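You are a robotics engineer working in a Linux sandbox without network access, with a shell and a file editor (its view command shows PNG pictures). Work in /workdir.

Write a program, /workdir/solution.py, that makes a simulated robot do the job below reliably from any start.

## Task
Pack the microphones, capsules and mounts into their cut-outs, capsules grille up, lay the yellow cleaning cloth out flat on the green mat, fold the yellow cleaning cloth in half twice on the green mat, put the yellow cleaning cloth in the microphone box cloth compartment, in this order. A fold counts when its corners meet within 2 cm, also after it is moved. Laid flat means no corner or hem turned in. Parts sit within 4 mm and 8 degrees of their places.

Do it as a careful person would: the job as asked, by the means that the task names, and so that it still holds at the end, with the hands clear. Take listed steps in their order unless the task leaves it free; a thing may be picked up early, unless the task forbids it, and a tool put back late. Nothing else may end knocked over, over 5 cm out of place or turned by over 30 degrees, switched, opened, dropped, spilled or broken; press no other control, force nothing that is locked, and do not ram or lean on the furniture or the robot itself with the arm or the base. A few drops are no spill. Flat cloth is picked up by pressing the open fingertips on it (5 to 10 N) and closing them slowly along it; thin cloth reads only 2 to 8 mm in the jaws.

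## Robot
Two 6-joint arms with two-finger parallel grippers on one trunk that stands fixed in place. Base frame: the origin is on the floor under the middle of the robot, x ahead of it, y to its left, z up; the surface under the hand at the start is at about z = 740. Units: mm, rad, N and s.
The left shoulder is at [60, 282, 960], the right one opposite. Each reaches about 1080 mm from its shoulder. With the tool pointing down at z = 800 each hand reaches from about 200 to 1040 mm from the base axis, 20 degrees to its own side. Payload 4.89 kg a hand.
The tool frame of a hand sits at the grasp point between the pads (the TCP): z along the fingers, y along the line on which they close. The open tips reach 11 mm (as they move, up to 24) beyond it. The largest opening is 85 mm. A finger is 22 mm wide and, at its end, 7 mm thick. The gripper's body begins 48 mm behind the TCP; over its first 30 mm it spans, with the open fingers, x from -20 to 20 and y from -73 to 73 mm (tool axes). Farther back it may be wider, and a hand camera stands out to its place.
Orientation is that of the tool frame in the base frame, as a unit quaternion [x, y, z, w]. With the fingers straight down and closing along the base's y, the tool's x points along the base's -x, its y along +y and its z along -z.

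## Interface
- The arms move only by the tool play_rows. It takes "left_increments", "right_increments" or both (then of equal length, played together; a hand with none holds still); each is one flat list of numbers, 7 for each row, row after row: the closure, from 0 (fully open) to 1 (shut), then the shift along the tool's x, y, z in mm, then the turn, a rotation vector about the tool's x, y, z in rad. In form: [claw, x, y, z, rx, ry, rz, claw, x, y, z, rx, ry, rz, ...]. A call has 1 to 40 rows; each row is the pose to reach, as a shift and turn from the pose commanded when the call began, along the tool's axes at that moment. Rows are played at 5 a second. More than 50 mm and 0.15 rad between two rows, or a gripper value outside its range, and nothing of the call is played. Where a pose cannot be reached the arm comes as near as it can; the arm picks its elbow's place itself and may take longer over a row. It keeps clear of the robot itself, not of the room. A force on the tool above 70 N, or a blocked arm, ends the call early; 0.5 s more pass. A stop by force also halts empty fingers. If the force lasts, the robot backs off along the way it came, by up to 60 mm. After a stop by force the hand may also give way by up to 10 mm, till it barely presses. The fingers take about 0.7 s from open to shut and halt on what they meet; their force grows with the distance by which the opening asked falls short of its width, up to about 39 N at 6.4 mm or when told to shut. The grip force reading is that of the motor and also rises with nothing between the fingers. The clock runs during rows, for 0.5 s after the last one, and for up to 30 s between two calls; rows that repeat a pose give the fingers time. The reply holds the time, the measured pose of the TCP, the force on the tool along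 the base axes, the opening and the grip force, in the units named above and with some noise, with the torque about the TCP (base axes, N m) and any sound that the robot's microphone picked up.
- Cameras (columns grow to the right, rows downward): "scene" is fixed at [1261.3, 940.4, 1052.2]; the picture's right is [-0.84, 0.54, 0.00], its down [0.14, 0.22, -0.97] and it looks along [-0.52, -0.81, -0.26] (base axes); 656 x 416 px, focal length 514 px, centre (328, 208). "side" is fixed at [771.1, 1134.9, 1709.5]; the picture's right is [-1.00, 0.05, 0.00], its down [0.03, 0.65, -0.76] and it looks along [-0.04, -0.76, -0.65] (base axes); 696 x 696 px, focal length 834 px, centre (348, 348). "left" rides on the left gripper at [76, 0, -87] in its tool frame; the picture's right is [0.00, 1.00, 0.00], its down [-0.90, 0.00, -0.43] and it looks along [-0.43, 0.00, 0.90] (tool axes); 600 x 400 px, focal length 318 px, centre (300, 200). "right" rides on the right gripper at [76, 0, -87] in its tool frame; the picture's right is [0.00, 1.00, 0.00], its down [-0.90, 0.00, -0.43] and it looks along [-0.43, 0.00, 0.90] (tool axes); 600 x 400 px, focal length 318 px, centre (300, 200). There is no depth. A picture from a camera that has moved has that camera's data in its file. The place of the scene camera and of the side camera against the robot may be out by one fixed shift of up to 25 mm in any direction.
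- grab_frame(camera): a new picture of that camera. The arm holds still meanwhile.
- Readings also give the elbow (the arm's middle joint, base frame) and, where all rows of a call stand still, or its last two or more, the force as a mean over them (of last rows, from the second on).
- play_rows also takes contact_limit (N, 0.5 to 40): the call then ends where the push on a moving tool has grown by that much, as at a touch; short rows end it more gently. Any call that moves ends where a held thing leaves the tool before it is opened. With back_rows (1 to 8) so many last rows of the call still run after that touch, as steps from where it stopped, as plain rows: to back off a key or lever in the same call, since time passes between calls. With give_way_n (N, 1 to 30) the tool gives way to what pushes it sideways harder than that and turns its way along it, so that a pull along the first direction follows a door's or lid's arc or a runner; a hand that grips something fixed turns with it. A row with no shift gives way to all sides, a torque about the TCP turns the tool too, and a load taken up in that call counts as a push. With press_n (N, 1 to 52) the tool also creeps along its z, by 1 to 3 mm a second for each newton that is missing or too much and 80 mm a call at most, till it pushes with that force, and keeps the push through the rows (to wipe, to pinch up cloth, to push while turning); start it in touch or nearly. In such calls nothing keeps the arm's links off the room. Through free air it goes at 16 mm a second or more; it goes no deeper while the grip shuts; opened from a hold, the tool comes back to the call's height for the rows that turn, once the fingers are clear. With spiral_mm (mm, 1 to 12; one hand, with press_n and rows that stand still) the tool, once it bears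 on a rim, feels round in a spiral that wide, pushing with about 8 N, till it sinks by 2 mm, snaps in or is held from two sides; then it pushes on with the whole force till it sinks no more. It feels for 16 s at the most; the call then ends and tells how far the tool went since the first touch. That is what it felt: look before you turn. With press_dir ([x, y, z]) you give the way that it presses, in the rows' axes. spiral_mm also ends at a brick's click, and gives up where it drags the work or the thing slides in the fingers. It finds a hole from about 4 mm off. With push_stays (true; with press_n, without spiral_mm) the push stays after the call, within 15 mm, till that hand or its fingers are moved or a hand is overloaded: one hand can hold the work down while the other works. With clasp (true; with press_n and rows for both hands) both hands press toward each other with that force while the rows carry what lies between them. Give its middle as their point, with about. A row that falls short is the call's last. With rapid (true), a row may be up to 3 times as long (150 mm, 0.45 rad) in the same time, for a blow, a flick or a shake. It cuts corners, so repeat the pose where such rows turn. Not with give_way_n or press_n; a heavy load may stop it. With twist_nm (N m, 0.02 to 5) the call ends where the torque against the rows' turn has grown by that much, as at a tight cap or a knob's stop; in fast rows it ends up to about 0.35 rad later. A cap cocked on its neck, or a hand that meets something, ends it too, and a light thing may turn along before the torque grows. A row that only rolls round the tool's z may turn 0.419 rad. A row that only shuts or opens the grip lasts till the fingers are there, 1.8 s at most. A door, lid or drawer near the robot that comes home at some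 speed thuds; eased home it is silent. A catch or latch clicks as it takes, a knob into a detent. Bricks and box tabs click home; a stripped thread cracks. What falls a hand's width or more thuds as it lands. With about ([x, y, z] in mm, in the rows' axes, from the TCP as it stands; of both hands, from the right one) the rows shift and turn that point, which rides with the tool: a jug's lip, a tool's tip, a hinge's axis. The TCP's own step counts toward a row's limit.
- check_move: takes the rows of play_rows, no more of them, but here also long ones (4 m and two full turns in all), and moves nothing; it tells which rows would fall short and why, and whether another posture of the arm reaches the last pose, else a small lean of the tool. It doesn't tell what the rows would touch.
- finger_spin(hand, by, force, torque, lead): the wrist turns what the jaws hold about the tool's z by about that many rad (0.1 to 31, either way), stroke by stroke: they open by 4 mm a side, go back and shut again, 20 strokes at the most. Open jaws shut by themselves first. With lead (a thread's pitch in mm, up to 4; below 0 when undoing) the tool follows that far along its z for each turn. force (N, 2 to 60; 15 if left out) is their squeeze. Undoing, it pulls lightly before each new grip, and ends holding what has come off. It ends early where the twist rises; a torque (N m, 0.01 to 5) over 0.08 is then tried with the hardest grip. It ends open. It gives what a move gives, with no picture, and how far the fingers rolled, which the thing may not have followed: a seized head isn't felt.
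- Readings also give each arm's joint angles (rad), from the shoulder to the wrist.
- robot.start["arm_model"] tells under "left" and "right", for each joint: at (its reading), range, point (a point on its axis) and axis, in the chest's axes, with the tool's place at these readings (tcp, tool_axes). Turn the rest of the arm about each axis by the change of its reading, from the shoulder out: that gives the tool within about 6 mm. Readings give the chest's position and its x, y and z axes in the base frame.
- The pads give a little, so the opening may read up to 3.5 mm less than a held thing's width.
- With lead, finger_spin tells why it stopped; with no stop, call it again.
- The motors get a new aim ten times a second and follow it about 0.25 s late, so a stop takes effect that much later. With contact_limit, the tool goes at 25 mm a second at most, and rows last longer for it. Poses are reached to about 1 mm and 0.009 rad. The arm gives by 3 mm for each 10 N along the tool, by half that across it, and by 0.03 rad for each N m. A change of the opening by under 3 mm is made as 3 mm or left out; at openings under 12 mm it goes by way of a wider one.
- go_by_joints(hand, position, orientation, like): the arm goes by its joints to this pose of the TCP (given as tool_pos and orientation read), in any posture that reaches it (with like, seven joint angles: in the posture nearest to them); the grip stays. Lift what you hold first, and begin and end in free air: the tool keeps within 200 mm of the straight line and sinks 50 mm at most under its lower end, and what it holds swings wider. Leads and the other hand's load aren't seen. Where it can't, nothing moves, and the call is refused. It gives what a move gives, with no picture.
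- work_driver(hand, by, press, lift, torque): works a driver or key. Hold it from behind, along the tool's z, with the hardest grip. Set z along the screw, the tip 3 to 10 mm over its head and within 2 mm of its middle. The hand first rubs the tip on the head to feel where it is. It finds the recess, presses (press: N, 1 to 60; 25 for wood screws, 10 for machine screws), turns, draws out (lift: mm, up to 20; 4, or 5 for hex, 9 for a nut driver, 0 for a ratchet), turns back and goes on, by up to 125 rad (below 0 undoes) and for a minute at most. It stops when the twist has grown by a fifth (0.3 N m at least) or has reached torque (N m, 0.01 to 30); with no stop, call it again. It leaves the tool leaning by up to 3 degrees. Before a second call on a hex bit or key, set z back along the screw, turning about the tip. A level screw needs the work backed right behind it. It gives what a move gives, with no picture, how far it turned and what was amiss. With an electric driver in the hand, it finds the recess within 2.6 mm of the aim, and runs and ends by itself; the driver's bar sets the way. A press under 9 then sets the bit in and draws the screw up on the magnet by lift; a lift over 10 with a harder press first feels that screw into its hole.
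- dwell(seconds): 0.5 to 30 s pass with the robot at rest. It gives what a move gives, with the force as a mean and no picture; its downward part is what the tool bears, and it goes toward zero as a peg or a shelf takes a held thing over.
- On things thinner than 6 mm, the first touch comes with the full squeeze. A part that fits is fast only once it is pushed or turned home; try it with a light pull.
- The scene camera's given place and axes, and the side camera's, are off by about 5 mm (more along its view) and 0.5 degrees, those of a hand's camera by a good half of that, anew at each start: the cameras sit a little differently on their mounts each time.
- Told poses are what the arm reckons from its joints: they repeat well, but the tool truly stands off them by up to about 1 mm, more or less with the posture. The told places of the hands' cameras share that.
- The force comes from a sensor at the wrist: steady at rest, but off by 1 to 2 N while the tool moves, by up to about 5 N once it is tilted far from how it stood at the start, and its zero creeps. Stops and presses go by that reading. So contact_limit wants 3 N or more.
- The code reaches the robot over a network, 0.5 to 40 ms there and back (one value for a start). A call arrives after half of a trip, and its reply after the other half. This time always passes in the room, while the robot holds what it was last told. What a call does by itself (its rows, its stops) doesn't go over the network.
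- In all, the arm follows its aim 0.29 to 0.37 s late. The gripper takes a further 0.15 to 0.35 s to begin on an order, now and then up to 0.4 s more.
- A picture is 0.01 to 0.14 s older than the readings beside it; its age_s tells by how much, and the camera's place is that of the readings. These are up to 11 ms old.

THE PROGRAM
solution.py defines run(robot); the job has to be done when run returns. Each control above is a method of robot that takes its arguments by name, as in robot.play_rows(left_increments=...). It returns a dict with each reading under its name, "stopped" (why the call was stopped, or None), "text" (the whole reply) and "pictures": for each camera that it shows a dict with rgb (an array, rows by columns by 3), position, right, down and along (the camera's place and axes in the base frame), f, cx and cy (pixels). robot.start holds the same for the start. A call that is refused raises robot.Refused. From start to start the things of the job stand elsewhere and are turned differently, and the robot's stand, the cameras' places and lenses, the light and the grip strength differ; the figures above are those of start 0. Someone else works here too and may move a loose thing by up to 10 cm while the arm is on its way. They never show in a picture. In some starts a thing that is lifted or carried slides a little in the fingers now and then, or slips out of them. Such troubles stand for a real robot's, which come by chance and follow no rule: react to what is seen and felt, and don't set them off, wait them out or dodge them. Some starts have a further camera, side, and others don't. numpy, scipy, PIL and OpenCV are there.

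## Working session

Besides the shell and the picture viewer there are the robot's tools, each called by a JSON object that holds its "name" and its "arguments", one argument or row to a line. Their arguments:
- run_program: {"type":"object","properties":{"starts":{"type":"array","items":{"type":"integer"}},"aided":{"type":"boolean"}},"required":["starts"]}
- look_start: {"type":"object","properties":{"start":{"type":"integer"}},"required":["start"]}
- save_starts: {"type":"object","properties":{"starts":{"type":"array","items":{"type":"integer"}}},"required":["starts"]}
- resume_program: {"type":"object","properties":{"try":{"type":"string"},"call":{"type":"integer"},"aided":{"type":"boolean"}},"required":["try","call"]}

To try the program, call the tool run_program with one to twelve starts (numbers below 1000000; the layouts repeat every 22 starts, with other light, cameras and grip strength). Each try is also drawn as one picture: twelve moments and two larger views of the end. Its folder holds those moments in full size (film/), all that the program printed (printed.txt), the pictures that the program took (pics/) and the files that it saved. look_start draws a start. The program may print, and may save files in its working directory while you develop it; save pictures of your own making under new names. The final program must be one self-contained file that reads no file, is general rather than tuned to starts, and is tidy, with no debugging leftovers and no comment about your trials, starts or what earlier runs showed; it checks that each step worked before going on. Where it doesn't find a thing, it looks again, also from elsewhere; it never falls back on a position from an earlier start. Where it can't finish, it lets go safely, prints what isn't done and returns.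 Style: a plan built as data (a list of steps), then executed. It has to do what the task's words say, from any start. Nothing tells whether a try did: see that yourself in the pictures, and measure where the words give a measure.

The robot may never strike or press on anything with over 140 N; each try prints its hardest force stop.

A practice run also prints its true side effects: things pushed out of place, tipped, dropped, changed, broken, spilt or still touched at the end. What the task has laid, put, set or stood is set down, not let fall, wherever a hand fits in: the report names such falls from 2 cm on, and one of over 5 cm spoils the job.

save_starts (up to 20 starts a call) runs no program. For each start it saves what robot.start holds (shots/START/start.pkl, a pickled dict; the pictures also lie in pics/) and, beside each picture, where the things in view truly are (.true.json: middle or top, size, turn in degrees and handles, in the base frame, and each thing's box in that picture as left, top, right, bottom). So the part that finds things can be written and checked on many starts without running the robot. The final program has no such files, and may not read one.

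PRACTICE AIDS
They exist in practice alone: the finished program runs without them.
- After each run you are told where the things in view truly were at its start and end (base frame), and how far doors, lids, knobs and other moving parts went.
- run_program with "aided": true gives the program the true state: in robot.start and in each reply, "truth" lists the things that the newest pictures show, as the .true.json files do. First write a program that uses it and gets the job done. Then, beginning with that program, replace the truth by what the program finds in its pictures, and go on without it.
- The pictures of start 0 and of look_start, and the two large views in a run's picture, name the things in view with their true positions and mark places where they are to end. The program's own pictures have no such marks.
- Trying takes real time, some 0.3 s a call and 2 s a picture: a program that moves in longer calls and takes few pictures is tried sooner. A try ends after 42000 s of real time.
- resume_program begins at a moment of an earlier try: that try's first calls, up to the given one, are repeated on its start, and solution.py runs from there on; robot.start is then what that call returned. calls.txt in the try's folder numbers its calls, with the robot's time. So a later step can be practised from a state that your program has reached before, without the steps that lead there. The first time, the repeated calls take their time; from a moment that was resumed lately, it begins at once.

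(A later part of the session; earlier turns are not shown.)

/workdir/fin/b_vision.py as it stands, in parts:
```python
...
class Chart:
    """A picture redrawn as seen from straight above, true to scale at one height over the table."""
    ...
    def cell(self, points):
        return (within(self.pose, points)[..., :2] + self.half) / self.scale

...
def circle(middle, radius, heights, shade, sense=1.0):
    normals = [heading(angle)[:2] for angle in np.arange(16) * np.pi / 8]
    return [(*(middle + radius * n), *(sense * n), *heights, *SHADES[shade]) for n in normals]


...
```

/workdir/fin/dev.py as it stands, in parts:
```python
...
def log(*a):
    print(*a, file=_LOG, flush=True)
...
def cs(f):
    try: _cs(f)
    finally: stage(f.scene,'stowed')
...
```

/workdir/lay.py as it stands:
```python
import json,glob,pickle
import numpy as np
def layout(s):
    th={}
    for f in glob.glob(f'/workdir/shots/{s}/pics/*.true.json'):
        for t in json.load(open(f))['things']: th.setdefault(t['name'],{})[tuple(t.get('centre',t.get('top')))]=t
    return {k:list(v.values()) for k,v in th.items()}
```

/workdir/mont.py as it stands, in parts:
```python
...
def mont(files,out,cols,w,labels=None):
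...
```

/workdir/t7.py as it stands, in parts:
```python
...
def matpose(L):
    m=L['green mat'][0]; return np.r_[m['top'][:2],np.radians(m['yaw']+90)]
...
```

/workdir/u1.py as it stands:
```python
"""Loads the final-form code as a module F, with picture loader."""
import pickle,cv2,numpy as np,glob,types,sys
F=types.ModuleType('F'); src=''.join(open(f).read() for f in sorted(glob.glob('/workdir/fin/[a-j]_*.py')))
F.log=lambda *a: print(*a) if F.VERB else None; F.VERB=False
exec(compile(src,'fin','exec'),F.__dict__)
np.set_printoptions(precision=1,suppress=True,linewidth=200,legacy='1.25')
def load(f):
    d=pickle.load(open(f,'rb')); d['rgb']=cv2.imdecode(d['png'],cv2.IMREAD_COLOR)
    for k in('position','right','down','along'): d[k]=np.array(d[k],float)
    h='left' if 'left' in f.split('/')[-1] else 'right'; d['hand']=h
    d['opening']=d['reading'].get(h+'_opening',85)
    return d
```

```bash
cd /workdir; cat t19.py; cat t16.py; grep -A30 "STEP put it" runs/034_start2022/log.txt | cut -c1-260; ls runs/034_start2022/film
```

```text
# t19.py RUN cols w s:k ... : top views of chosen stages
from st import *
ims=[];labs=[]
for a in sys.argv[4:]:
    s,ks=a.split(':'); s=int(s); r=f'runs/{sys.argv[1]}_start{s}'; S=list(stages(r)); m=matpose(layout(s%22))
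    for k in map(int,ks.split(',')):
        d=S[k]; p=pic(r,d['pic']); ims.append(top(p,m[2],200,1.,placed(m,[-30,-45,0]))); labs.append(f"{s}/{k} {''.join(e[0]+e[7:9] for e in d['ev'] if e.startswith(('SPREAD','DRAW')))} {d['open']} {d.get('area')} z{[int(c[2]) for c in d['true']]}")
mont(ims,'v/a.jpg',int(sys.argv[2]),int(sys.argv[3]),labs)
# raw pictures between two stages: t16.py RUN cols width s:k s:k ...  (pictures after stage k-1 up to stage k)
from st import *
ims=[];labs=[]
for a in sys.argv[4:]:
    s,k=map(int,a.split(':')); r=f'runs/{sys.argv[1]}_start{s}'; S=list(stages(r))
    for n in range(S[k-1]['pic']+1,S[k]['pic']+1):
        f=glob.glob(f'{r}/p{n:03d}_*.pkl')[0]; d=load(f); im=d['rgb']
        if 'scene' in f or 'side' in f:
            c=project(d,np.array(tr(d,'yellow cleaning cloth')[0]['own_corners'],float).mean(0)+[0,0,40]).astype(int); x,y=np.clip(c[0]-120,0,im.shape[1]-240),np.clip(c[1]-80,0,im.shape[0]-160)
            im=cv2.resize(im[y:y+160,x:x+240],None,fx=2.5,fy=2.5,interpolation=cv2.INTER_CUBIC)
        ims.append(im); labs.append(f'{s}:{k} p{n}')
mont(ims,'v/a.jpg',int(sys.argv[2]),int(sys.argv[3]),labs)
STEP put it in its compartment
  #234 t=488.0 n=14 l [401.1, 377.9, 1064.1] F[0.1, 0.3, -0.5] o85.3 g0.0 r [695.4, -109.0, 980.8] F[-0.1, 0.2, -0.2] o85.3 g0.0
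  #235 pic p055 right [[853, 129, 742], [850, 125, 743], [847, 128, 752], [849, 140, 741]] 0.25 754.0
track [0.3 0.8] 0.65 0.9
  #236 t=491.7 n=14 l [762.4, 114.5, 945.1] F[-0.4, 1.3, 0.6] o85.3 g0.1 r [399.6, -378.2, 1063.7] F[0.1, 0.3, 0.2] o85.3 g0.1
  #237 pic p056 left [[853, 129, 742], [850, 125, 743], [847, 128, 752], [849, 140, 741]] 0.25 754.0
STAGE {'name': 'fold2', 'pic': 56, 't': 491.7, 'true': [[62.0, -49.0, 2.0], [62.0, -54.0, 3.0], [58.0, -54.0, 12.0], [51.0, -44.0, 1.0]], 'open': 0.25, 'top': 14.0, 'spread': 15.0, 'spread3': 16.0, 'area': 0.265, 'quad': [[-87.0, -195.0], [64.0, -197.0], [64.0
MEASURED [ 0.7 -0.1  3.  -2.2] [1.6, 0.1, 4.9, 1.7]
DRAPE True 91
  #238 t=496.2 n=18 l [734.9, 223.0, 771.1] F[-0.2, 0.4, -0.5] o40.0 g0.0 r [657.4, 143.2, 770.1] F[-0.3, -0.7, 1.5] o40.0 g0.0
  #239 t=499.7 n=11 l [746.3, 209.8, 766.8] F[-1.8, 1.4, 6.3] o7.6 g2.6 r [669.7, 132.6, 766.5] F[-2.7, 0.3, 5.4] o4.9 g1.6
  #240 t=505.3 n=1 l [746.3, 209.9, 766.8] F[-1.7, 1.1, 6.5] o7.6 g3.2 r [670.2, 132.2, 766.4] F[-1.4, 0.4, 5.0] o2.7 g29.7
  #241 t=507.6 n=1 l [746.1, 209.8, 767.3] F[-0.7, 0.3, -0.3] o11.6 g0.0
  #242 t=513.3 n=1 l [746.3, 209.5, 767.7] F[-0.8, 0.0, 0.1] o4.1 g8.1
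  #243 t=514.3 n=1 l [745.9, 209.8, 767.0] F[-0.9, 0.2, 0.3] o8.1 g0.0
  #244 t=515.6 n=1 l [745.7, 209.7, 767.3] F[-0.8, -0.6, -0.4] o3.2 g22.0
  #245 t=516.8 n=3 l [745.8, 209.6, 777.6] F[-0.1, 0.3, -1.4] o3.2 g22.1 r [670.5, 132.1, 777.9] F[0.0, -0.5, 0.1] o2.7 g29.9
PINCH 0 4 {'left': (3.2, 22.1, 12), 'right': (2.7, 29.9, 12)}
  #246 t=521.5 n=20 l [698.2, 69.4, 967.3] F[1.7, 0.1, 0.3] o3.2 g21.3 r [778.6, -8.0, 966.8] F[-0.7, 1.9, -0.3] o2.7 g29.8
  #247 t=525.1 n=15 l [550.9, -88.2, 783.8] F[1.9, 0.3, 0.8] o3.2 g21.7 r [632.5, -164.3, 782.7] F[-0.2, 1.2, 0.2] o2.7 g30.0
  #248 t=528.2 n=12 l [530.7, -109.7, 860.2] F[0.3, 0.6, -0.3] o16.5 g0.1 r [611.9, -186.5, 858.1] F[0.8, 0.8, -0.5] o15.7 g0.1
  #249 t=529.2 n=2 l [479.5, -61.1, 889.9] F[1.0, 0.1, -0.8] o16.5 g0.1 r [662.7, -234.6, 888.6] F[0.9, 0.3, -0.3] o15.7 g0.1
  #250 t=532.9 n=15 l [399.9, 377.5, 1064.3] F[-0.1, -0.2, -0.1] o85.3 g0.0 r [694.5, -107.7, 985.4] F[0.1, -0.1, 0.0] o85.3 g0.2
  #251 pic p057 right [[628, 23, 751], [633, 19, 753], [601, 16, 756], [627, 19, 749]] 0.27 765.0
track [-0.2 -0.3] -0.01 0.9
STOWED [151.8 164.5] -9.1
STAGE {'name': 'stowed', 'pic': 57, 't': 532.9, 'true': [[-22.0, -283.0, 11.0], [-16.0, -282.0, 13.0], [-36.0, -307.0, 16.0], [-20.0, -286.0, 9.0]], 'open': 0.27, 'top': 25.0, 'spread': 32.0, 'spread3': 32.0}
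STEP slide the box back
  #252 t=534.6 n=4 r [695.2, -108.3, 986.0] F[-0.3, 0.3, 0.1] o85.3 g0.2
  #253 pic p058 right [[628, 23, 751], [633, 19, 753], [601, 16, 756], [627, 19, 749]] 0.27 765.0
track [-3.3 -3.3] 0.1 0.82
00_0s.png
01_28s.png
02_52s.png
03_83s.png
04_108s.png
05_136s.png
06_175s.png
07_220s.png
08_278s.png
09_363s.png
10_458s.png
11_554s.png
```

```bash
cd /workdir; cat > u5.py <<'E'
"""u5.py RUN cols half scale s:p,p ... : top views round the cloth with true corners"""
from u1 import *
from lay import layout
from t7 import matpose
from mont import mont
ims=[];labs=[]; half=float(sys.argv[3]); sc=float(sys.argv[4])
for a in sys.argv[5:]:
    s,ks=a.split(':'); r=f'runs/{sys.argv[1]}_start{s}'; m=matpose(layout(int(s)%22))
    for k in map(int,ks.split(',')):
        p=load(glob.glob(f'{r}/p{k:03d}_*.pkl')[0]); p['opening']=85
        c=[t for t in p['truth'] if t['name']=='yellow cleaning cloth'][0]; cs=np.array(c['own_corners'],float)
        mid=np.array(c.get('centre') or c.get('middle'),float); z=np.median(cs[:,2])-740+1
        ch=F.Chart(p,np.r_[mid[:2],m[2]],half,z,sc); im=np.ascontiguousarray(ch.rgb.astype(np.uint8))
        for i,q in enumerate(ch.cell(cs)): cv2.circle(im,tuple(q.round().astype(int).tolist()),2,[(255,0,0),(0,0,255),(255,255,255),(0,0,0)][i],-1)
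        ims.append(np.ascontiguousarray(im.transpose(1,0,2)[::-1,::-1])); labs.append(f"{s}:{k} {c['lies_open']} z{(cs[:,2]-740).astype(int).tolist()} top{c['top_z']-740:.0f}")
mont(ims,'v/a.jpg',int(sys.argv[2]),ims[0].shape[1],labs)
E
cat mont.py | head -20; python3 u5.py 034 4 110 0.55 2022:54,57 2004:56,59 2007:60,63 2016:49,52
```

```text
import sys
from PIL import Image, ImageDraw
def mont(files,out,cols,w,labels=None):
    ims=[Image.open(f).convert('RGB') if isinstance(f,str) else Image.fromarray(f) for f in files]
    ims=[i.resize((w,int(i.height*w/i.width)),Image.LANCZOS) for i in ims]
    h=max(i.height for i in ims)
    rows=(len(ims)+cols-1)//cols
    M=Image.new('RGB',(cols*w,rows*h))
    for k,i in enumerate(ims):
        d=ImageDraw.Draw(i); 
        lab=labels[k] if labels else (files[k][-40:] if isinstance(files[k],str) else str(k))
        d.rectangle((0,0,6*len(lab)+4,12),fill=(0,0,0)); d.text((2,0),lab,fill=(255,255,0))
        M.paste(i,((k%cols)*w,(k//cols)*h))
    M.save(out)
if __name__=='__main__':
    mont(sys.argv[4:],sys.argv[1],int(sys.argv[2]),int(sys.argv[3]))
```

View /workdir/v/a.jpg

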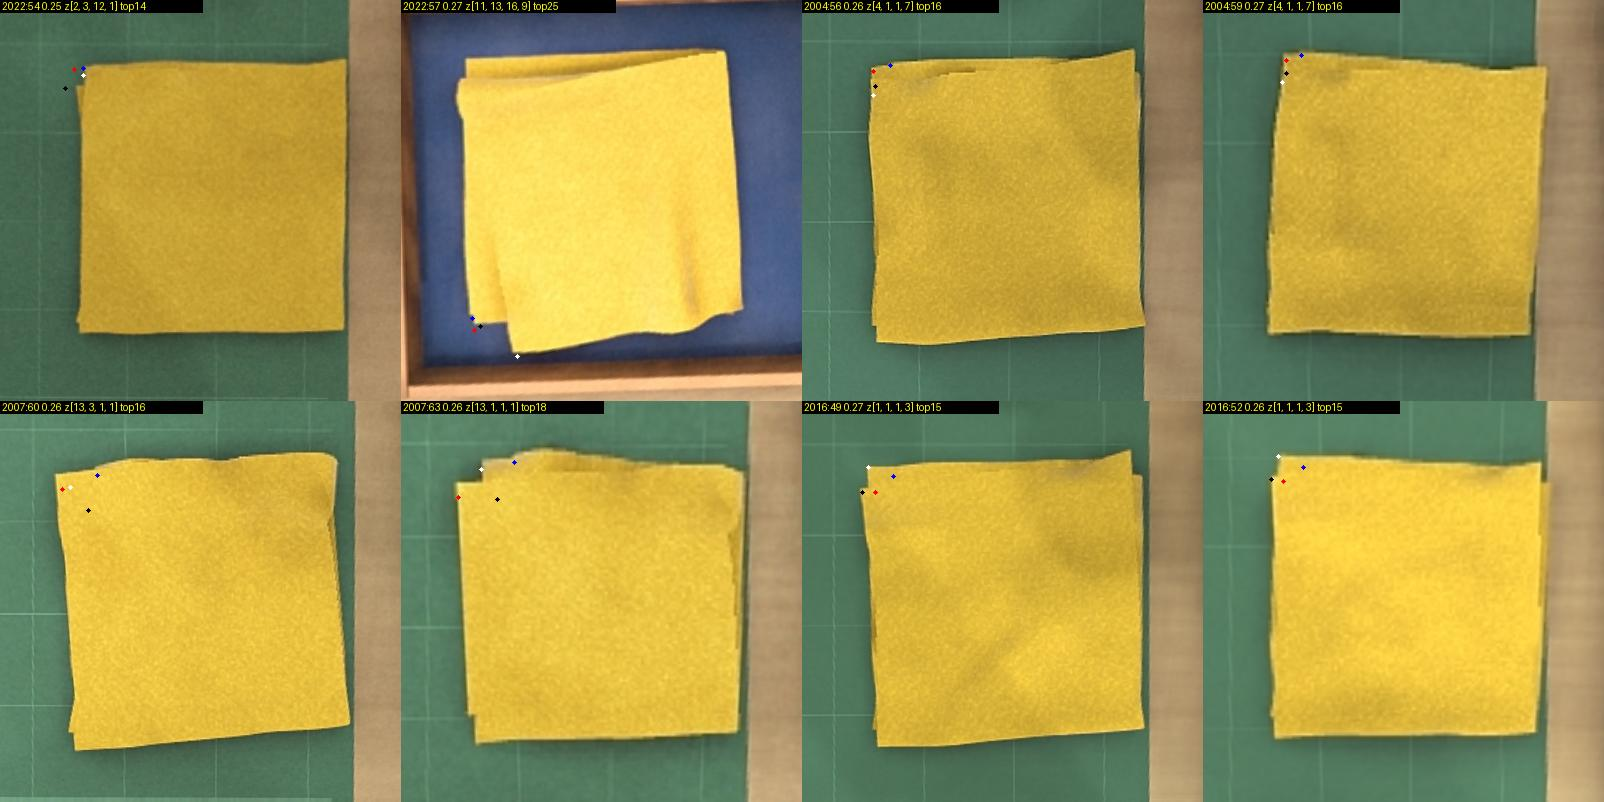

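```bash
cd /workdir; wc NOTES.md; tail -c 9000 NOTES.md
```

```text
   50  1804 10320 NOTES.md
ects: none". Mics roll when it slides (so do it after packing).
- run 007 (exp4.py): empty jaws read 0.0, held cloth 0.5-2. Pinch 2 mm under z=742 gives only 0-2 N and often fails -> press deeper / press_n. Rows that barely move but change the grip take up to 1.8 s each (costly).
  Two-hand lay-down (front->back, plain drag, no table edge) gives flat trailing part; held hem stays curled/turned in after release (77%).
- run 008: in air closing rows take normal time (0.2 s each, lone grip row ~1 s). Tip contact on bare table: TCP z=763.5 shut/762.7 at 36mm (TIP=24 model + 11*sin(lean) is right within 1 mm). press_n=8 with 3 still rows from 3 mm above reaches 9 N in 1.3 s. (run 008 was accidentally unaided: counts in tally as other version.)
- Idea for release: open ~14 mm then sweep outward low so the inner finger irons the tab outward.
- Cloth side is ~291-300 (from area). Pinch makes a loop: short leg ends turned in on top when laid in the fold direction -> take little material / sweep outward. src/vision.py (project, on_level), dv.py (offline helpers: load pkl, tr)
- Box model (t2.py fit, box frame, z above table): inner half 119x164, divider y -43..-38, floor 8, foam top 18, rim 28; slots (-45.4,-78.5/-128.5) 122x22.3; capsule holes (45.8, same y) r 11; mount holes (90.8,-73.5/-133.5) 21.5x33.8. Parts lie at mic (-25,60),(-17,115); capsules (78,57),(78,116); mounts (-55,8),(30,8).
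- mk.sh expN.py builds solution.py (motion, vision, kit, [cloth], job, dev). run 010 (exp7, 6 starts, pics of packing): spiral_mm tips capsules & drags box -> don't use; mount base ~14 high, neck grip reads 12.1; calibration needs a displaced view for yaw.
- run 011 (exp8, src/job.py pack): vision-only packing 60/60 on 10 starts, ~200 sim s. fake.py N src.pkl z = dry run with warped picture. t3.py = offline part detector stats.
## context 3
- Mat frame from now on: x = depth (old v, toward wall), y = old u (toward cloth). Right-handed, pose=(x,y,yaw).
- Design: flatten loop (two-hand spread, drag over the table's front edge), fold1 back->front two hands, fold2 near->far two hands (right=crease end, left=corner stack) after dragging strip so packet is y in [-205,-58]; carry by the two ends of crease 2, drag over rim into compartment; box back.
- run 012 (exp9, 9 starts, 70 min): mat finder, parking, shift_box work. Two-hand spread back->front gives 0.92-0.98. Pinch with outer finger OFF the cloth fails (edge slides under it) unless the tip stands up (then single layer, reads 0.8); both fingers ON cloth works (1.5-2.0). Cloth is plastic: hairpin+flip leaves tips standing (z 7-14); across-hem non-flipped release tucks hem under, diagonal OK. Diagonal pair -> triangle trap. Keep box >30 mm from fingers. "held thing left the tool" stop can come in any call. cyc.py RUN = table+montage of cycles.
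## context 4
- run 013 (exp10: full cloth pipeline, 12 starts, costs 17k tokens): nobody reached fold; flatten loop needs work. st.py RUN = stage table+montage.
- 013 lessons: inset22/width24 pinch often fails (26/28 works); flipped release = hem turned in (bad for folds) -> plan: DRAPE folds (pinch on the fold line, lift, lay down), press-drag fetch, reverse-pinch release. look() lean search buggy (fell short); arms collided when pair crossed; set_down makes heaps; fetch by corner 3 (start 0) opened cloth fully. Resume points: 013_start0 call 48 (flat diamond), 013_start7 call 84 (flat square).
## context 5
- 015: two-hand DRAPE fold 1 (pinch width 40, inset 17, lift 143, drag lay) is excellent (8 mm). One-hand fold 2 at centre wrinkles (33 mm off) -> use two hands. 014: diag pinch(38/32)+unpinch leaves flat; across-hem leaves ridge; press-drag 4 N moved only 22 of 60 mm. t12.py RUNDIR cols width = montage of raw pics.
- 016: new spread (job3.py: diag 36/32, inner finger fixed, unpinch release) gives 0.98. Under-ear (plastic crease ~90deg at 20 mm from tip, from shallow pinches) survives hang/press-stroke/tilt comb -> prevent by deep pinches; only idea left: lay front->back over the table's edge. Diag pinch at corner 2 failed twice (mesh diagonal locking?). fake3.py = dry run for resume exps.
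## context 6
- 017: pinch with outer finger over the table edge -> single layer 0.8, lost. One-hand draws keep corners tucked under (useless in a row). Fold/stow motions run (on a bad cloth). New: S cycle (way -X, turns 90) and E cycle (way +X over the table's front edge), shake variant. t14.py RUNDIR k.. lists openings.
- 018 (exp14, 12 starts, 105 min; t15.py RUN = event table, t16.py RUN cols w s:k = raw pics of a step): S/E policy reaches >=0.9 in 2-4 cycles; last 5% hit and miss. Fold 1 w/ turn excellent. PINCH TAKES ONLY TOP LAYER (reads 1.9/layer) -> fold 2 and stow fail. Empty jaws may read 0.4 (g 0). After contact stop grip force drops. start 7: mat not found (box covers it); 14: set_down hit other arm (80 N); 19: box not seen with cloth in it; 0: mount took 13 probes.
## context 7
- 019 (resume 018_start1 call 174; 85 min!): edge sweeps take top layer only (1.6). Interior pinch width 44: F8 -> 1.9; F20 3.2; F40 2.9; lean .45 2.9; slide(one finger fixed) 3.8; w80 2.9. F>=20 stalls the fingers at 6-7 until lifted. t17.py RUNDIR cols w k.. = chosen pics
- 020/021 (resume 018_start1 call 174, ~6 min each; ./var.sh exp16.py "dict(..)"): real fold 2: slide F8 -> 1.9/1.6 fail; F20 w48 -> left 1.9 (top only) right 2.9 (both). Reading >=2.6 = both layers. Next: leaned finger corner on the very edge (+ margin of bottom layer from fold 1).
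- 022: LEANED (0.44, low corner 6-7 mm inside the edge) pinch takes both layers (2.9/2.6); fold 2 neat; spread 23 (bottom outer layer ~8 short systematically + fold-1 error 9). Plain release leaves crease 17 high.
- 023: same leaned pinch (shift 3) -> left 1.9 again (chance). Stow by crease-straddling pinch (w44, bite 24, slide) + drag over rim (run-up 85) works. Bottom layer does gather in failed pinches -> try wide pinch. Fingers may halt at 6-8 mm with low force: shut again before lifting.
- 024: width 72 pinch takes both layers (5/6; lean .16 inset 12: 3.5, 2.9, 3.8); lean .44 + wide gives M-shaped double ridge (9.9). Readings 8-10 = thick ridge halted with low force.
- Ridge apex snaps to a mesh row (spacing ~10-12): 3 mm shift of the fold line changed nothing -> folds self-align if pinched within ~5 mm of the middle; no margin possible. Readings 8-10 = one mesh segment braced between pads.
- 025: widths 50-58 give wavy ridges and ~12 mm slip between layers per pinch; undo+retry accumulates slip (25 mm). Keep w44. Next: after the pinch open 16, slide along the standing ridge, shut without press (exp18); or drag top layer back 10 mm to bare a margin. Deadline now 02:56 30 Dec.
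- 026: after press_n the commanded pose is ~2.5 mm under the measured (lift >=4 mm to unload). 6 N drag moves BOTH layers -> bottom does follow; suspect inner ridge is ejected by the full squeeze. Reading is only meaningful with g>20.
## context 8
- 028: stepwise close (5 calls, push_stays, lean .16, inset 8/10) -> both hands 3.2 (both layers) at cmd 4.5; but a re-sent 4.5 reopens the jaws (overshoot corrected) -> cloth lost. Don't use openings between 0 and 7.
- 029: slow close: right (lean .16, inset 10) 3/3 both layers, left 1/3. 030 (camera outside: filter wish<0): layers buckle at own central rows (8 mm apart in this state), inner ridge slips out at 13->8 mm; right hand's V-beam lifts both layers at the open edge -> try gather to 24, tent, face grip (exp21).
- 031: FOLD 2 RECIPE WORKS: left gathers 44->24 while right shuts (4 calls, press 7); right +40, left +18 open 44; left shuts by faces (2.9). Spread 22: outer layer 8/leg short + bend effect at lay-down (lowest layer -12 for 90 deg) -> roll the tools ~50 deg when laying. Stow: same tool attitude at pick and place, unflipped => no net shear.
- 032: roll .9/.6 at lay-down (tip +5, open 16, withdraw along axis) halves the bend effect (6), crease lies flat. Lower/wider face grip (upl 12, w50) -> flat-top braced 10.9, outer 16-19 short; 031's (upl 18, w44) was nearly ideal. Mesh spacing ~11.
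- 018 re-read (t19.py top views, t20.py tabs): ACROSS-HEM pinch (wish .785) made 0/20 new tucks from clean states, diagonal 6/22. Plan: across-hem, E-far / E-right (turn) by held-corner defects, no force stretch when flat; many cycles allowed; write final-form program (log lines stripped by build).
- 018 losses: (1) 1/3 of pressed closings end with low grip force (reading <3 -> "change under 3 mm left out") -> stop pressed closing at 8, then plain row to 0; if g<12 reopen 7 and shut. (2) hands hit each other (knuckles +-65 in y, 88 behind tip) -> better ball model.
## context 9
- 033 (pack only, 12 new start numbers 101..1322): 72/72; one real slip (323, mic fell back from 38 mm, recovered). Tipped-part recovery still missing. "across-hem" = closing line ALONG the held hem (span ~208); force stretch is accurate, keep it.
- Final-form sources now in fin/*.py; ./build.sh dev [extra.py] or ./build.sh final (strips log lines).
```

```bash
cd /workdir; python3 u5.py 034 4 190 0.95 2002:48,49 2003:55,56 2004:51,52 2012:57,58; grep -A16 "STEP fold it in half again" runs/034_start2012/log.txt | cut -c1-200 | head -20
```

```text
STEP fold it in half again
DRAPE True 0
  #252 t=602.1 n=27 l [823.4, 282.7, 768.3] F[0.9, -0.8, 0.2] o44.4 g0.1 r [736.0, 197.7, 768.1] F[0.0, 0.2, 0.3] o44.4 g0.1
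  #253 t=603.8 n=5 l [822.8, 281.9, 764.7] F[2.1, 0.8, 6.3] o44.9 g0.7 r [737.1, 197.9, 764.2] F[0.0, -0.9, 7.6] o44.9 g1.1
  #254 t=605.7 n=3 l [822.4, 282.7, 765.5] F[1.8, 1.3, 5.8] o38.9 g1.3 r [737.6, 198.2, 765.8] F[0.7, -1.9, 8.2] o32.4 g2.0
  #255 t=607.6 n=3 l [822.5, 282.6, 766.4] F[-0.1, 0.2, 6.2] o33.1 g1.5 r [737.3, 198.3, 766.7] F[0.4, -1.5, 7.7] o19.7 g1.5
  #256 t=610.0 n=4 l [822.3, 282.8, 766.8] F[0.2, -0.5, 6.8] o28.1 g0.3 r [737.0, 198.4, 767.0] F[-0.8, -0.7, 7.7] o8.4 g1.6
  #257 t=611.7 n=1 l [822.5, 282.4, 766.9] F[0.0, 1.2, 7.8] o23.5 g1.7 r [736.8, 198.4, 767.0] F[0.1, 0.1, 5.5] o2.4 g25.6
  #258 t=613.6 n=6 l [822.5, 282.3, 781.0] F[0.9, -0.8, 0.0] o44.4 g0.1 r [736.7, 198.0, 802.6] F[1.0, -0.3, -1.4] o1.9 g26.0
STRIP failed [(44.4, 0.1), (1.9, 26.0)]
  #259 t=615.1 n=1 l [822.5, 282.4, 781.0] F[0.9, -0.7, 0.1] o44.4 g0.0 r [736.7, 198.0, 802.7] F[1.1, -0.2, -1.7] o30.5 g0.0
  #260 t=616.2 n=2 l [822.2, 282.4, 849.5] F[0.8, -0.6, 0.0] o44.4 g0.1 r [736.6, 198.0, 849.5] F[0.1, -0.3, -1.4] o30.5 g0.0
FAILED fold it in half again the hands lost a layer of the cloth
  #261 t=617.1 n=1 l [822.3, 282.3, 849.5] F[1.0, -0.9, -0.1] o44.4 g0.0 r [736.6, 198.0, 849.4] F[0.2, -0.2, -1.2] o30.5 g0.1
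  #262 t=618.0 n=1 l [822.2, 282.3, 849.5] F[0.8, -0.7, 0.0] o44.4 g0.1 r [736.6, 198.0, 849.4] F[0.3, -0.2, -1.2] o30.5 g0.0
STEP lay the cloth out flat
  #263 t=619.1 n=2 l [871.4, 331.4, 879.7] F[1.1, -0.8, 0.0] o44.4 g0.1 r [687.5, 148.5, 878.9] F[0.9, -0.3, -1.0] o30.0 g0.1
```

View /workdir/v/a.jpg

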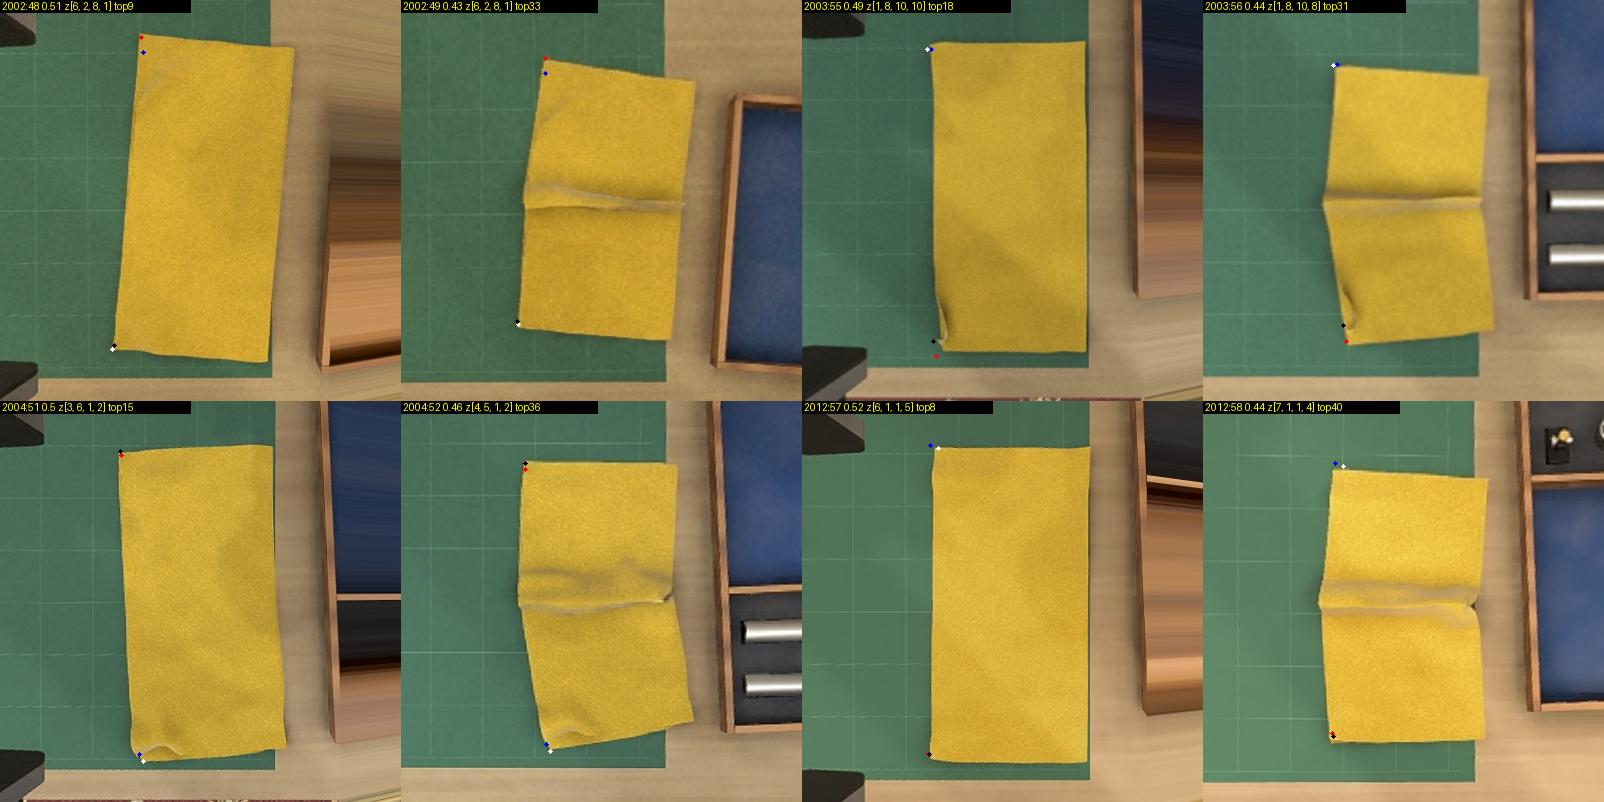

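```bash
cd /workdir; cat > u6.py <<'E'
import sys,glob,numpy as np
np.set_printoptions(precision=0,suppress=True,linewidth=200)
for d in sorted(glob.glob(f'runs/{sys.argv[1]}_*')):
    S=[eval(l[6:]) for l in open(d+'/log.txt') if l.startswith('STAGE')]
    for i,s in enumerate(S):
        if s['name']=='look' and s.get('area',0)>=.99:
            q=np.array(s['quad']); L=np.linalg.norm(np.roll(q,-1,0)-q,axis=1); u=(np.roll(q,-1,0)-q)/L[:,None]; ang=np.degrees(np.arcsin((u*np.roll(u,1,0)).sum(1)))
            t=np.array(s['true']); o=[np.linalg.norm(t[:,:2]-p,axis=1).argmin() for p in q]; t=t[o]; TL=np.linalg.norm(np.roll(t,-1,0)-t,axis=1)
            why=''.join(c for c,b in zip('LAGMR',[(L<283).any()|(L>312).any(),abs(ang).max()>5.16,max(s['gaps'])>=9.5,(abs(q)>[191,206]).any(),abs(q[:2,1]+194).max()>28]) if b)
            print(d[14:],s['pic'],s['area'],why or 'ok','L',L,'a',round(abs(ang).max()),'g',np.array(s['gaps']),'x',q[:,0].min(),'y',q[:2,1],'| true',s['open'],'L',TL,'z',t[:,2],s['top'])
E
python3 u6.py 034 | sed 's/\. / /g;s/\.\]/]/g;s/\.0 / /g;s/  */ /g'
```

```text
2002 47 1.007 ok L [287 294 295 297] a 3 g [3 7 2 4] x -186 y [-197 -192] | true 0.96 L [290 276 291 290] z [1 1 7 1] 8.0
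2002 53 1.011 M L [296 294 294 292] a 1 g [7 3 2 6] x -183 y [-211 -191] | true 0.96 L [287 284 288 292] z [1 1 5 1] 9.0
2002 54 1.012 ok L [303 296 283 295] a 2 g [ 8 4 -2 5] x -188 y [-184 -195] | true 0.96 L [292 282 288 292] z [ 1 1 10 1] 10.0
2002 55 1.011 G L [292 292 298 296] a 2 g [ 5 2 12 3] x -184 y [-202 -190] | true 0.96 L [292 270 290 293] z [1 1 1 1] 15.0
2002 56 1.025 GM L [294 294 298 301] a 2 g [ 6 15 -0 7] x -183 y [-207 -168] | true 0.98 L [289 286 290 292] z [1 1 1 1] 12.0
2002 59 1.016 GM L [296 297 289 296] a 1 g [ 1 8 4 11] x -187 y [-216 -199] | true 0.97 L [290 289 280 287] z [5 1 1 6] 10.0
2003 54 1.012 ok L [299 297 287 295] a 2 g [7 5 6 5] x -178 y [-198 -191] | true 0.97 L [293 274 278 290] z [ 1 2 10 10] 15.0
2004 47 1.026 M L [299 291 292 300] a 3 g [4 1 3 1] x -181 y [-213 -203] | true 0.99 L [296 289 288 291] z [1 9 1 1] 9.0
2004 48 1.011 M L [300 285 293 300] a 2 g [ 4 -0 3 7] x -185 y [-212 -193] | true 0.98 L [295 278 287 295] z [1 1 5 1] 15.0
2004 49 1.015 M L [299 287 291 302] a 2 g [ 6 4 -3 6] x -192 y [-199 -196] | true 0.98 L [294 282 289 295] z [ 1 1 10 1] 12.0
2004 50 1.022 ok L [298 298 291 295] a 1 g [4 6 2 5] x -176 y [-200 -199] | true 0.98 L [294 288 282 291] z [1 1 1 9] 9.0
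2004 54 1.017 ok L [295 291 297 295] a 1 g [4 2 3 6] x -183 y [-197 -181] | true 0.97 L [288 290 285 288] z [6 1 1 9] 13.0
2007 49 1.009 G L [299 293 286 299] a 3 g [ 5 1 19 9] x -170 y [-172 -201] | true 0.97 L [291 263 257 292] z [1 1 1 1] 7.0
2007 58 1.01 ok L [294 296 288 300] a 2 g [7 7 2 6] x -172 y [-205 -202] | true 0.95 L [289 284 282 288] z [11 1 6 1] 11.0
2009 105 1.012 M L [292 297 292 296] a 1 g [ 4 4 -0 7] x -196 y [-212 -183] | true 0.98 L [292 289 295 287] z [1 1 2 1] 10.0
2009 106 1.014 M L [298 296 287 297] a 2 g [5 4 0 6] x -177 y [-211 -198] | true 0.98 L [299 285 286 292] z [1 1 1 1] 8.0
2009 107 1.017 MR L [297 289 298 297] a 2 g [6 6 8 4] x -199 y [-181 -157] | true 0.97 L [295 277 288 295] z [1 1 1 1] 12.0
2012 50 1.011 M L [298 295 291 293] a 2 g [3 6 6 8] x -177 y [-218 -181] | true 0.98 L [293 277 288 286] z [1 3 1 9] 11.0
2012 51 1.009 M L [293 297 291 295] a 1 g [3 3 2 8] x -186 y [-215 -201] | true 0.98 L [296 279 288 287] z [1 1 2 9] 11.0
2012 52 1.023 M L [299 294 296 295] a 2 g [9 6 3 2] x -194 y [-214 -192] | true 0.98 L [286 289 286 292] z [10 1 3 1] 10.0
2012 56 1.023 ok L [300 298 289 296] a 3 g [8 3 0 7] x -185 y [-201 -192] | true 0.98 L [288 290 284 289] z [6 1 5 1] 10.0
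2012 63 1.008 LAG L [295 282 297 303] a 5 g [ 8 17 2 14] x -185 y [-197 -177] | true 0.96 L [251 254 285 278] z [ 8 1 1 17] 17.0
2014 60 1.029 GM L [295 297 296 296] a 1 g [ 6 2 0 11] x -196 y [-208 -194] | true 0.99 L [294 294 287 283] z [ 1 2 2 10] 10.0
2014 61 1.023 GM L [298 293 291 300] a 2 g [ 7 1 3 11] x -193 y [-196 -205] | true 0.98 L [292 288 283 283] z [ 1 2 3 10] 10.0
2016 47 1.008 ok L [295 295 289 295] a 2 g [ 3 -0 3 8] x -188 y [-189 -202] | true 0.97 L [295 283 289 290] z [5 1 1 1] 8.0
2016 59 1.019 GM L [298 300 295 289] a 3 g [ 2 4 3 11] x -177 y [-208 -201] | true 0.97 L [292 291 284 285] z [1 2 5 1] 8.0
2016 60 0.995 G L [296 295 285 294] a 3 g [ 5 10 8 12] x -181 y [-190 -180] | true 0.95 L [291 282 264 286] z [1 1 1 1] 11.0
2016 61 1.009 GM L [293 295 295 291] a 1 g [11 3 0 6] x -193 y [-194 -170] | true 0.97 L [286 285 291 283] z [1 3 2 1] 10.0
2016 62 1.002 G L [293 291 289 298] a 2 g [12 4 3 8] x -181 y [-195 -195] | true 0.95 L [290 284 276 285] z [1 2 1 1] 10.0
2021 46 1.025 GM L [301 294 294 295] a 2 g [10 2 2 6] x -196 y [-217 -167] | true 0.98 L [290 293 291 285] z [1 2 1 4] 9.0
2022 50 0.996 AMR L [290 285 299 296] a 5 g [9 7 6 6] x -188 y [-223 -185] | true 0.95 L [265 285 290 290] z [1 9 1 1] 10.0
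2022 51 1.006 MR L [292 289 297 295] a 3 g [8 4 3 7] x -193 y [-227 -192] | true 0.96 L [273 288 293 291] z [1 8 1 1] 12.0
2022 52 1.014 ok L [290 293 296 298] a 2 g [ 6 3 -0 5] x -181 y [-194 -189] | true 0.96 L [275 288 291 295] z [1 8 5 1] 9.0
```

```bash
cd /workdir; grep -A60 "STEP pack capsule 2" runs/034_start2008/log.txt | head -34 | cut -c1-190; echo; grep -v "^  #\|^track" runs/034_start2009/log.txt | head -60 | cut -c1-150
```

```text
STEP pack capsule 2
  #60 t=93.7 n=10 l [701.5, 164.0, 986.0] F[0.3, -0.6, 0.6] o85.2 g0.1
  #61 pic p020 left [[1040, 452, 741], [1042, 546, 740], [1043, 694, 743], [998, 482, 766]] 0.27 795.0
track [ 0.4 -0.2] 0.07 0.97
  #62 t=96.6 n=8 l [674.4, 286.3, 842.0] F[-0.2, -0.2, 0.2] o85.2 g0.0
  #63 pic p021 left [[1040, 452, 741], [1042, 546, 740], [1043, 694, 743], [998, 482, 766]] 0.27 795.0
track [ 0.4 -1.2] -0.11 0.86
grasp capsule left [ 0.  0. -0.] 37.0 [ 78.1 116.7  21. ]
  #64 t=98.6 n=5 l [674.8, 285.8, 814.3] F[0.1, -0.8, 1.5] o37.6 g0.1
  #65 t=100.6 n=2 l [674.0, 285.0, 784.9] F[-0.1, -0.7, 0.7] o37.6 g0.0
  #66 t=102.0 n=1 l [674.0, 285.2, 785.0] F[-0.3, 0.0, 0.6] o20.7 g21.1
  #67 t=103.4 n=13 l [696.3, 240.7, 823.0] F[-0.2, 0.0, 0.8] o0.0 g17.4 stopped in row 5 (left hand): the held thing left the tool; the commanded pose is now the measured one
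lost it
  #68 t=104.8 n=1 l [696.3, 240.4, 823.1] F[-0.2, -0.1, 1.0] o29.9 g0.1
  #69 t=105.7 n=1 l [696.3, 240.4, 823.1] F[0.0, -0.1, 1.3] o29.9 g0.0
  #70 t=109.9 n=18 l [673.2, 167.0, 1045.9] F[-0.6, -0.5, 0.2] o85.2 g0.1
  #71 pic p022 left [[1040, 452, 741], [1042, 546, 740], [1043, 694, 743], [998, 482, 766]] 0.27 795.0
track [-0.8  1.2] 0.11 0.88
  #72 t=115.2 n=21 l [701.5, 130.6, 985.4] F[0.3, 0.9, 1.1] o85.2 g0.2
  #73 pic p023 left [[1040, 452, 741], [1042, 546, 740], [1043, 694, 743], [998, 482, 766]] 0.27 795.0
track [ 0.1 -0.2] -0.04 0.9
  #74 t=118.7 n=12 l [695.8, 159.1, 1046.1] F[0.2, -0.4, 0.2] o85.2 g0.0
  #75 pic p024 left [[1040, 452, 741], [1042, 546, 740], [1043, 694, 743], [998, 482, 766]] 0.27 795.0
track [0.3 0.1] 0.04 0.94
  #76 t=122.2 n=12 l [670.8, 174.1, 986.3] F[0.2, -0.5, 0.9] o85.2 g0.0
  #77 pic p025 left [[1040, 452, 741], [1042, 546, 740], [1043, 694, 743], [998, 482, 766]] 0.27 795.0
track [-0.1  0.4] -0.02 0.89
  #78 t=127.5 n=21 l [696.8, 134.6, 1045.7] F[0.3, 0.2, 0.5] o85.2 g0.0
  #79 pic p026 left [[1040, 452, 741], [1042, 546, 740], [1043, 694, 743], [998, 482, 766]] 0.27 795.0
track [-0.2 -0.3] -0.01 0.96
  #80 t=131.0 n=12 l [701.3, 164.1, 985.9] F[0.6, -0.1, 0.6] o85.2 g0.0
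  #81 pic p027 left [[1040, 452, 741], [1042, 546, 740], [1043, 694, 743], [998, 482, 766]] 0.27 795.0
track [ 0.3 -0.1] -0.0 0.98
  #82 t=134.5 n=12 l [672.3, 168.2, 1045.7] F[0.3, -0.1, 0.3] o85.2 g0.1

STEP find the box
box [681.5 127.6   2.9] 0.7014218009478673
calib left [681.8 124.2] 166.34 0.96 [-0.1 -2.   6. ] [-0.08, -0.14, -0.31]
STEP pack microphone 1
grasp microphone left [350.1  -0.5  -0. ] 36.0 [-25.3  59.3  16. ]
lost it
grasp microphone left [347.4   1.   -0. ] 36.0 [-35.2 -77.4  26. ]
lost it
grasp microphone left [347.1  -0.1  -0. ] 36.0 [-35.3 -78.2  26. ]
lost it
grasp microphone left [346.3  -0.   -0. ] 36.0 [-35.2 -78.5  26. ]
lost it
grasp microphone left [346.3   1.   -0. ] 36.0 [-35.5 -78.5  26. ]
lost it
FAILED pack microphone 1 the microphone did not go into its cut-out
STEP pack microphone 1
grasp microphone left [346.3   1.7  -0. ] 36.0 [-35.7 -79.5  26. ]
lost it
grasp microphone left [346.3   2.3  -0. ] 36.0 [-35.7 -79.5  26. ]
lost it
grasp microphone left [345.1   0.3  -0. ] 36.0 [-35.7 -79.4  26. ]
lost it
grasp microphone left [343.8   0.9  -0. ] 36.0 [-35.5 -79.8  26. ]
grasp microphone left [344.1   1.3  -0. ] 36.0 [-35.7 -80.9  26. ]
lost it
grasp microphone left [343.1   0.8  -0. ] 36.0 [-36.3 -81.1  26. ]
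grasp microphone left [343.3   1.2  -0. ] 36.0 [-36.  -81.3  26. ]
lost it
grasp microphone left [343.3   2.1  -0. ] 36.0 [-35.9 -81.2  26. ]
lost it
FAILED pack microphone 1 the microphone did not go into its cut-out
STEP pack microphone 1
grasp microphone left [342.8   1.2  -0. ] 36.0 [-36.6 -81.   26. ]
lost it
grasp microphone left [343.6   2.3  -0. ] 36.0 [-36.6 -81.6  26. ]
lost it
grasp microphone left [343.5   1.   -0. ] 36.0 [-35.7 -81.3  26. ]
grasp microphone left [343.    0.4  -0. ] 36.0 [-37.3 -81.   26. ]
lost it
grasp microphone left [343.    1.4  -0. ] 36.0 [-37.1 -81.   26. ]
grasp microphone left [343.4   0.6  -0. ] 36.0 [-38.2 -80.3  26. ]
FAILED pack microphone 1 the microphone did not go into its cut-out
STEP pack microphone 1
grasp microphone left [343.3   1.5  -0. ] 36.0 [-38.3 -81.2  26. ]
lost it
grasp microphone left [343.5   1.3  -0. ] 36.0 [-37.9 -81.   26. ]
lost it
grasp microphone left [343.7   1.4  -0. ] 36.0 [-37.7 -81.2  26. ]
grasp microphone left [342.9   0.9  -0. ] 36.0 [-38.8 -80.9  26. ]
grasp microphone left [343.7   0.9  -0. ] 36.0 [-37.7 -81.4  26. ]
lost it
grasp microphone left [343.4   1.8  -0. ] 36.0 [-39.8 -80.5  16. ]
probe 0 0 [-0.  -0.3  2.8] [0.05, 0.1, -0.01]
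seated? microphone 1 [-0.  0.] 0.58 2.39
STEP pack microphone 2
grasp microphone left [343.6   0.3  -0. ] 36.0 [-18.2 117.7  16. ]
probe 0 0 [ 0.5 -0.3  3.2] [-0.02, 0.0, -0.01]
seated? microphone 0 [ 0.7 -0.1] 0.75 2.6
STEP pack capsule 1
grasp capsule left [330.   0.  -0.] 37.0 [78.4 58.1 21. ]
```

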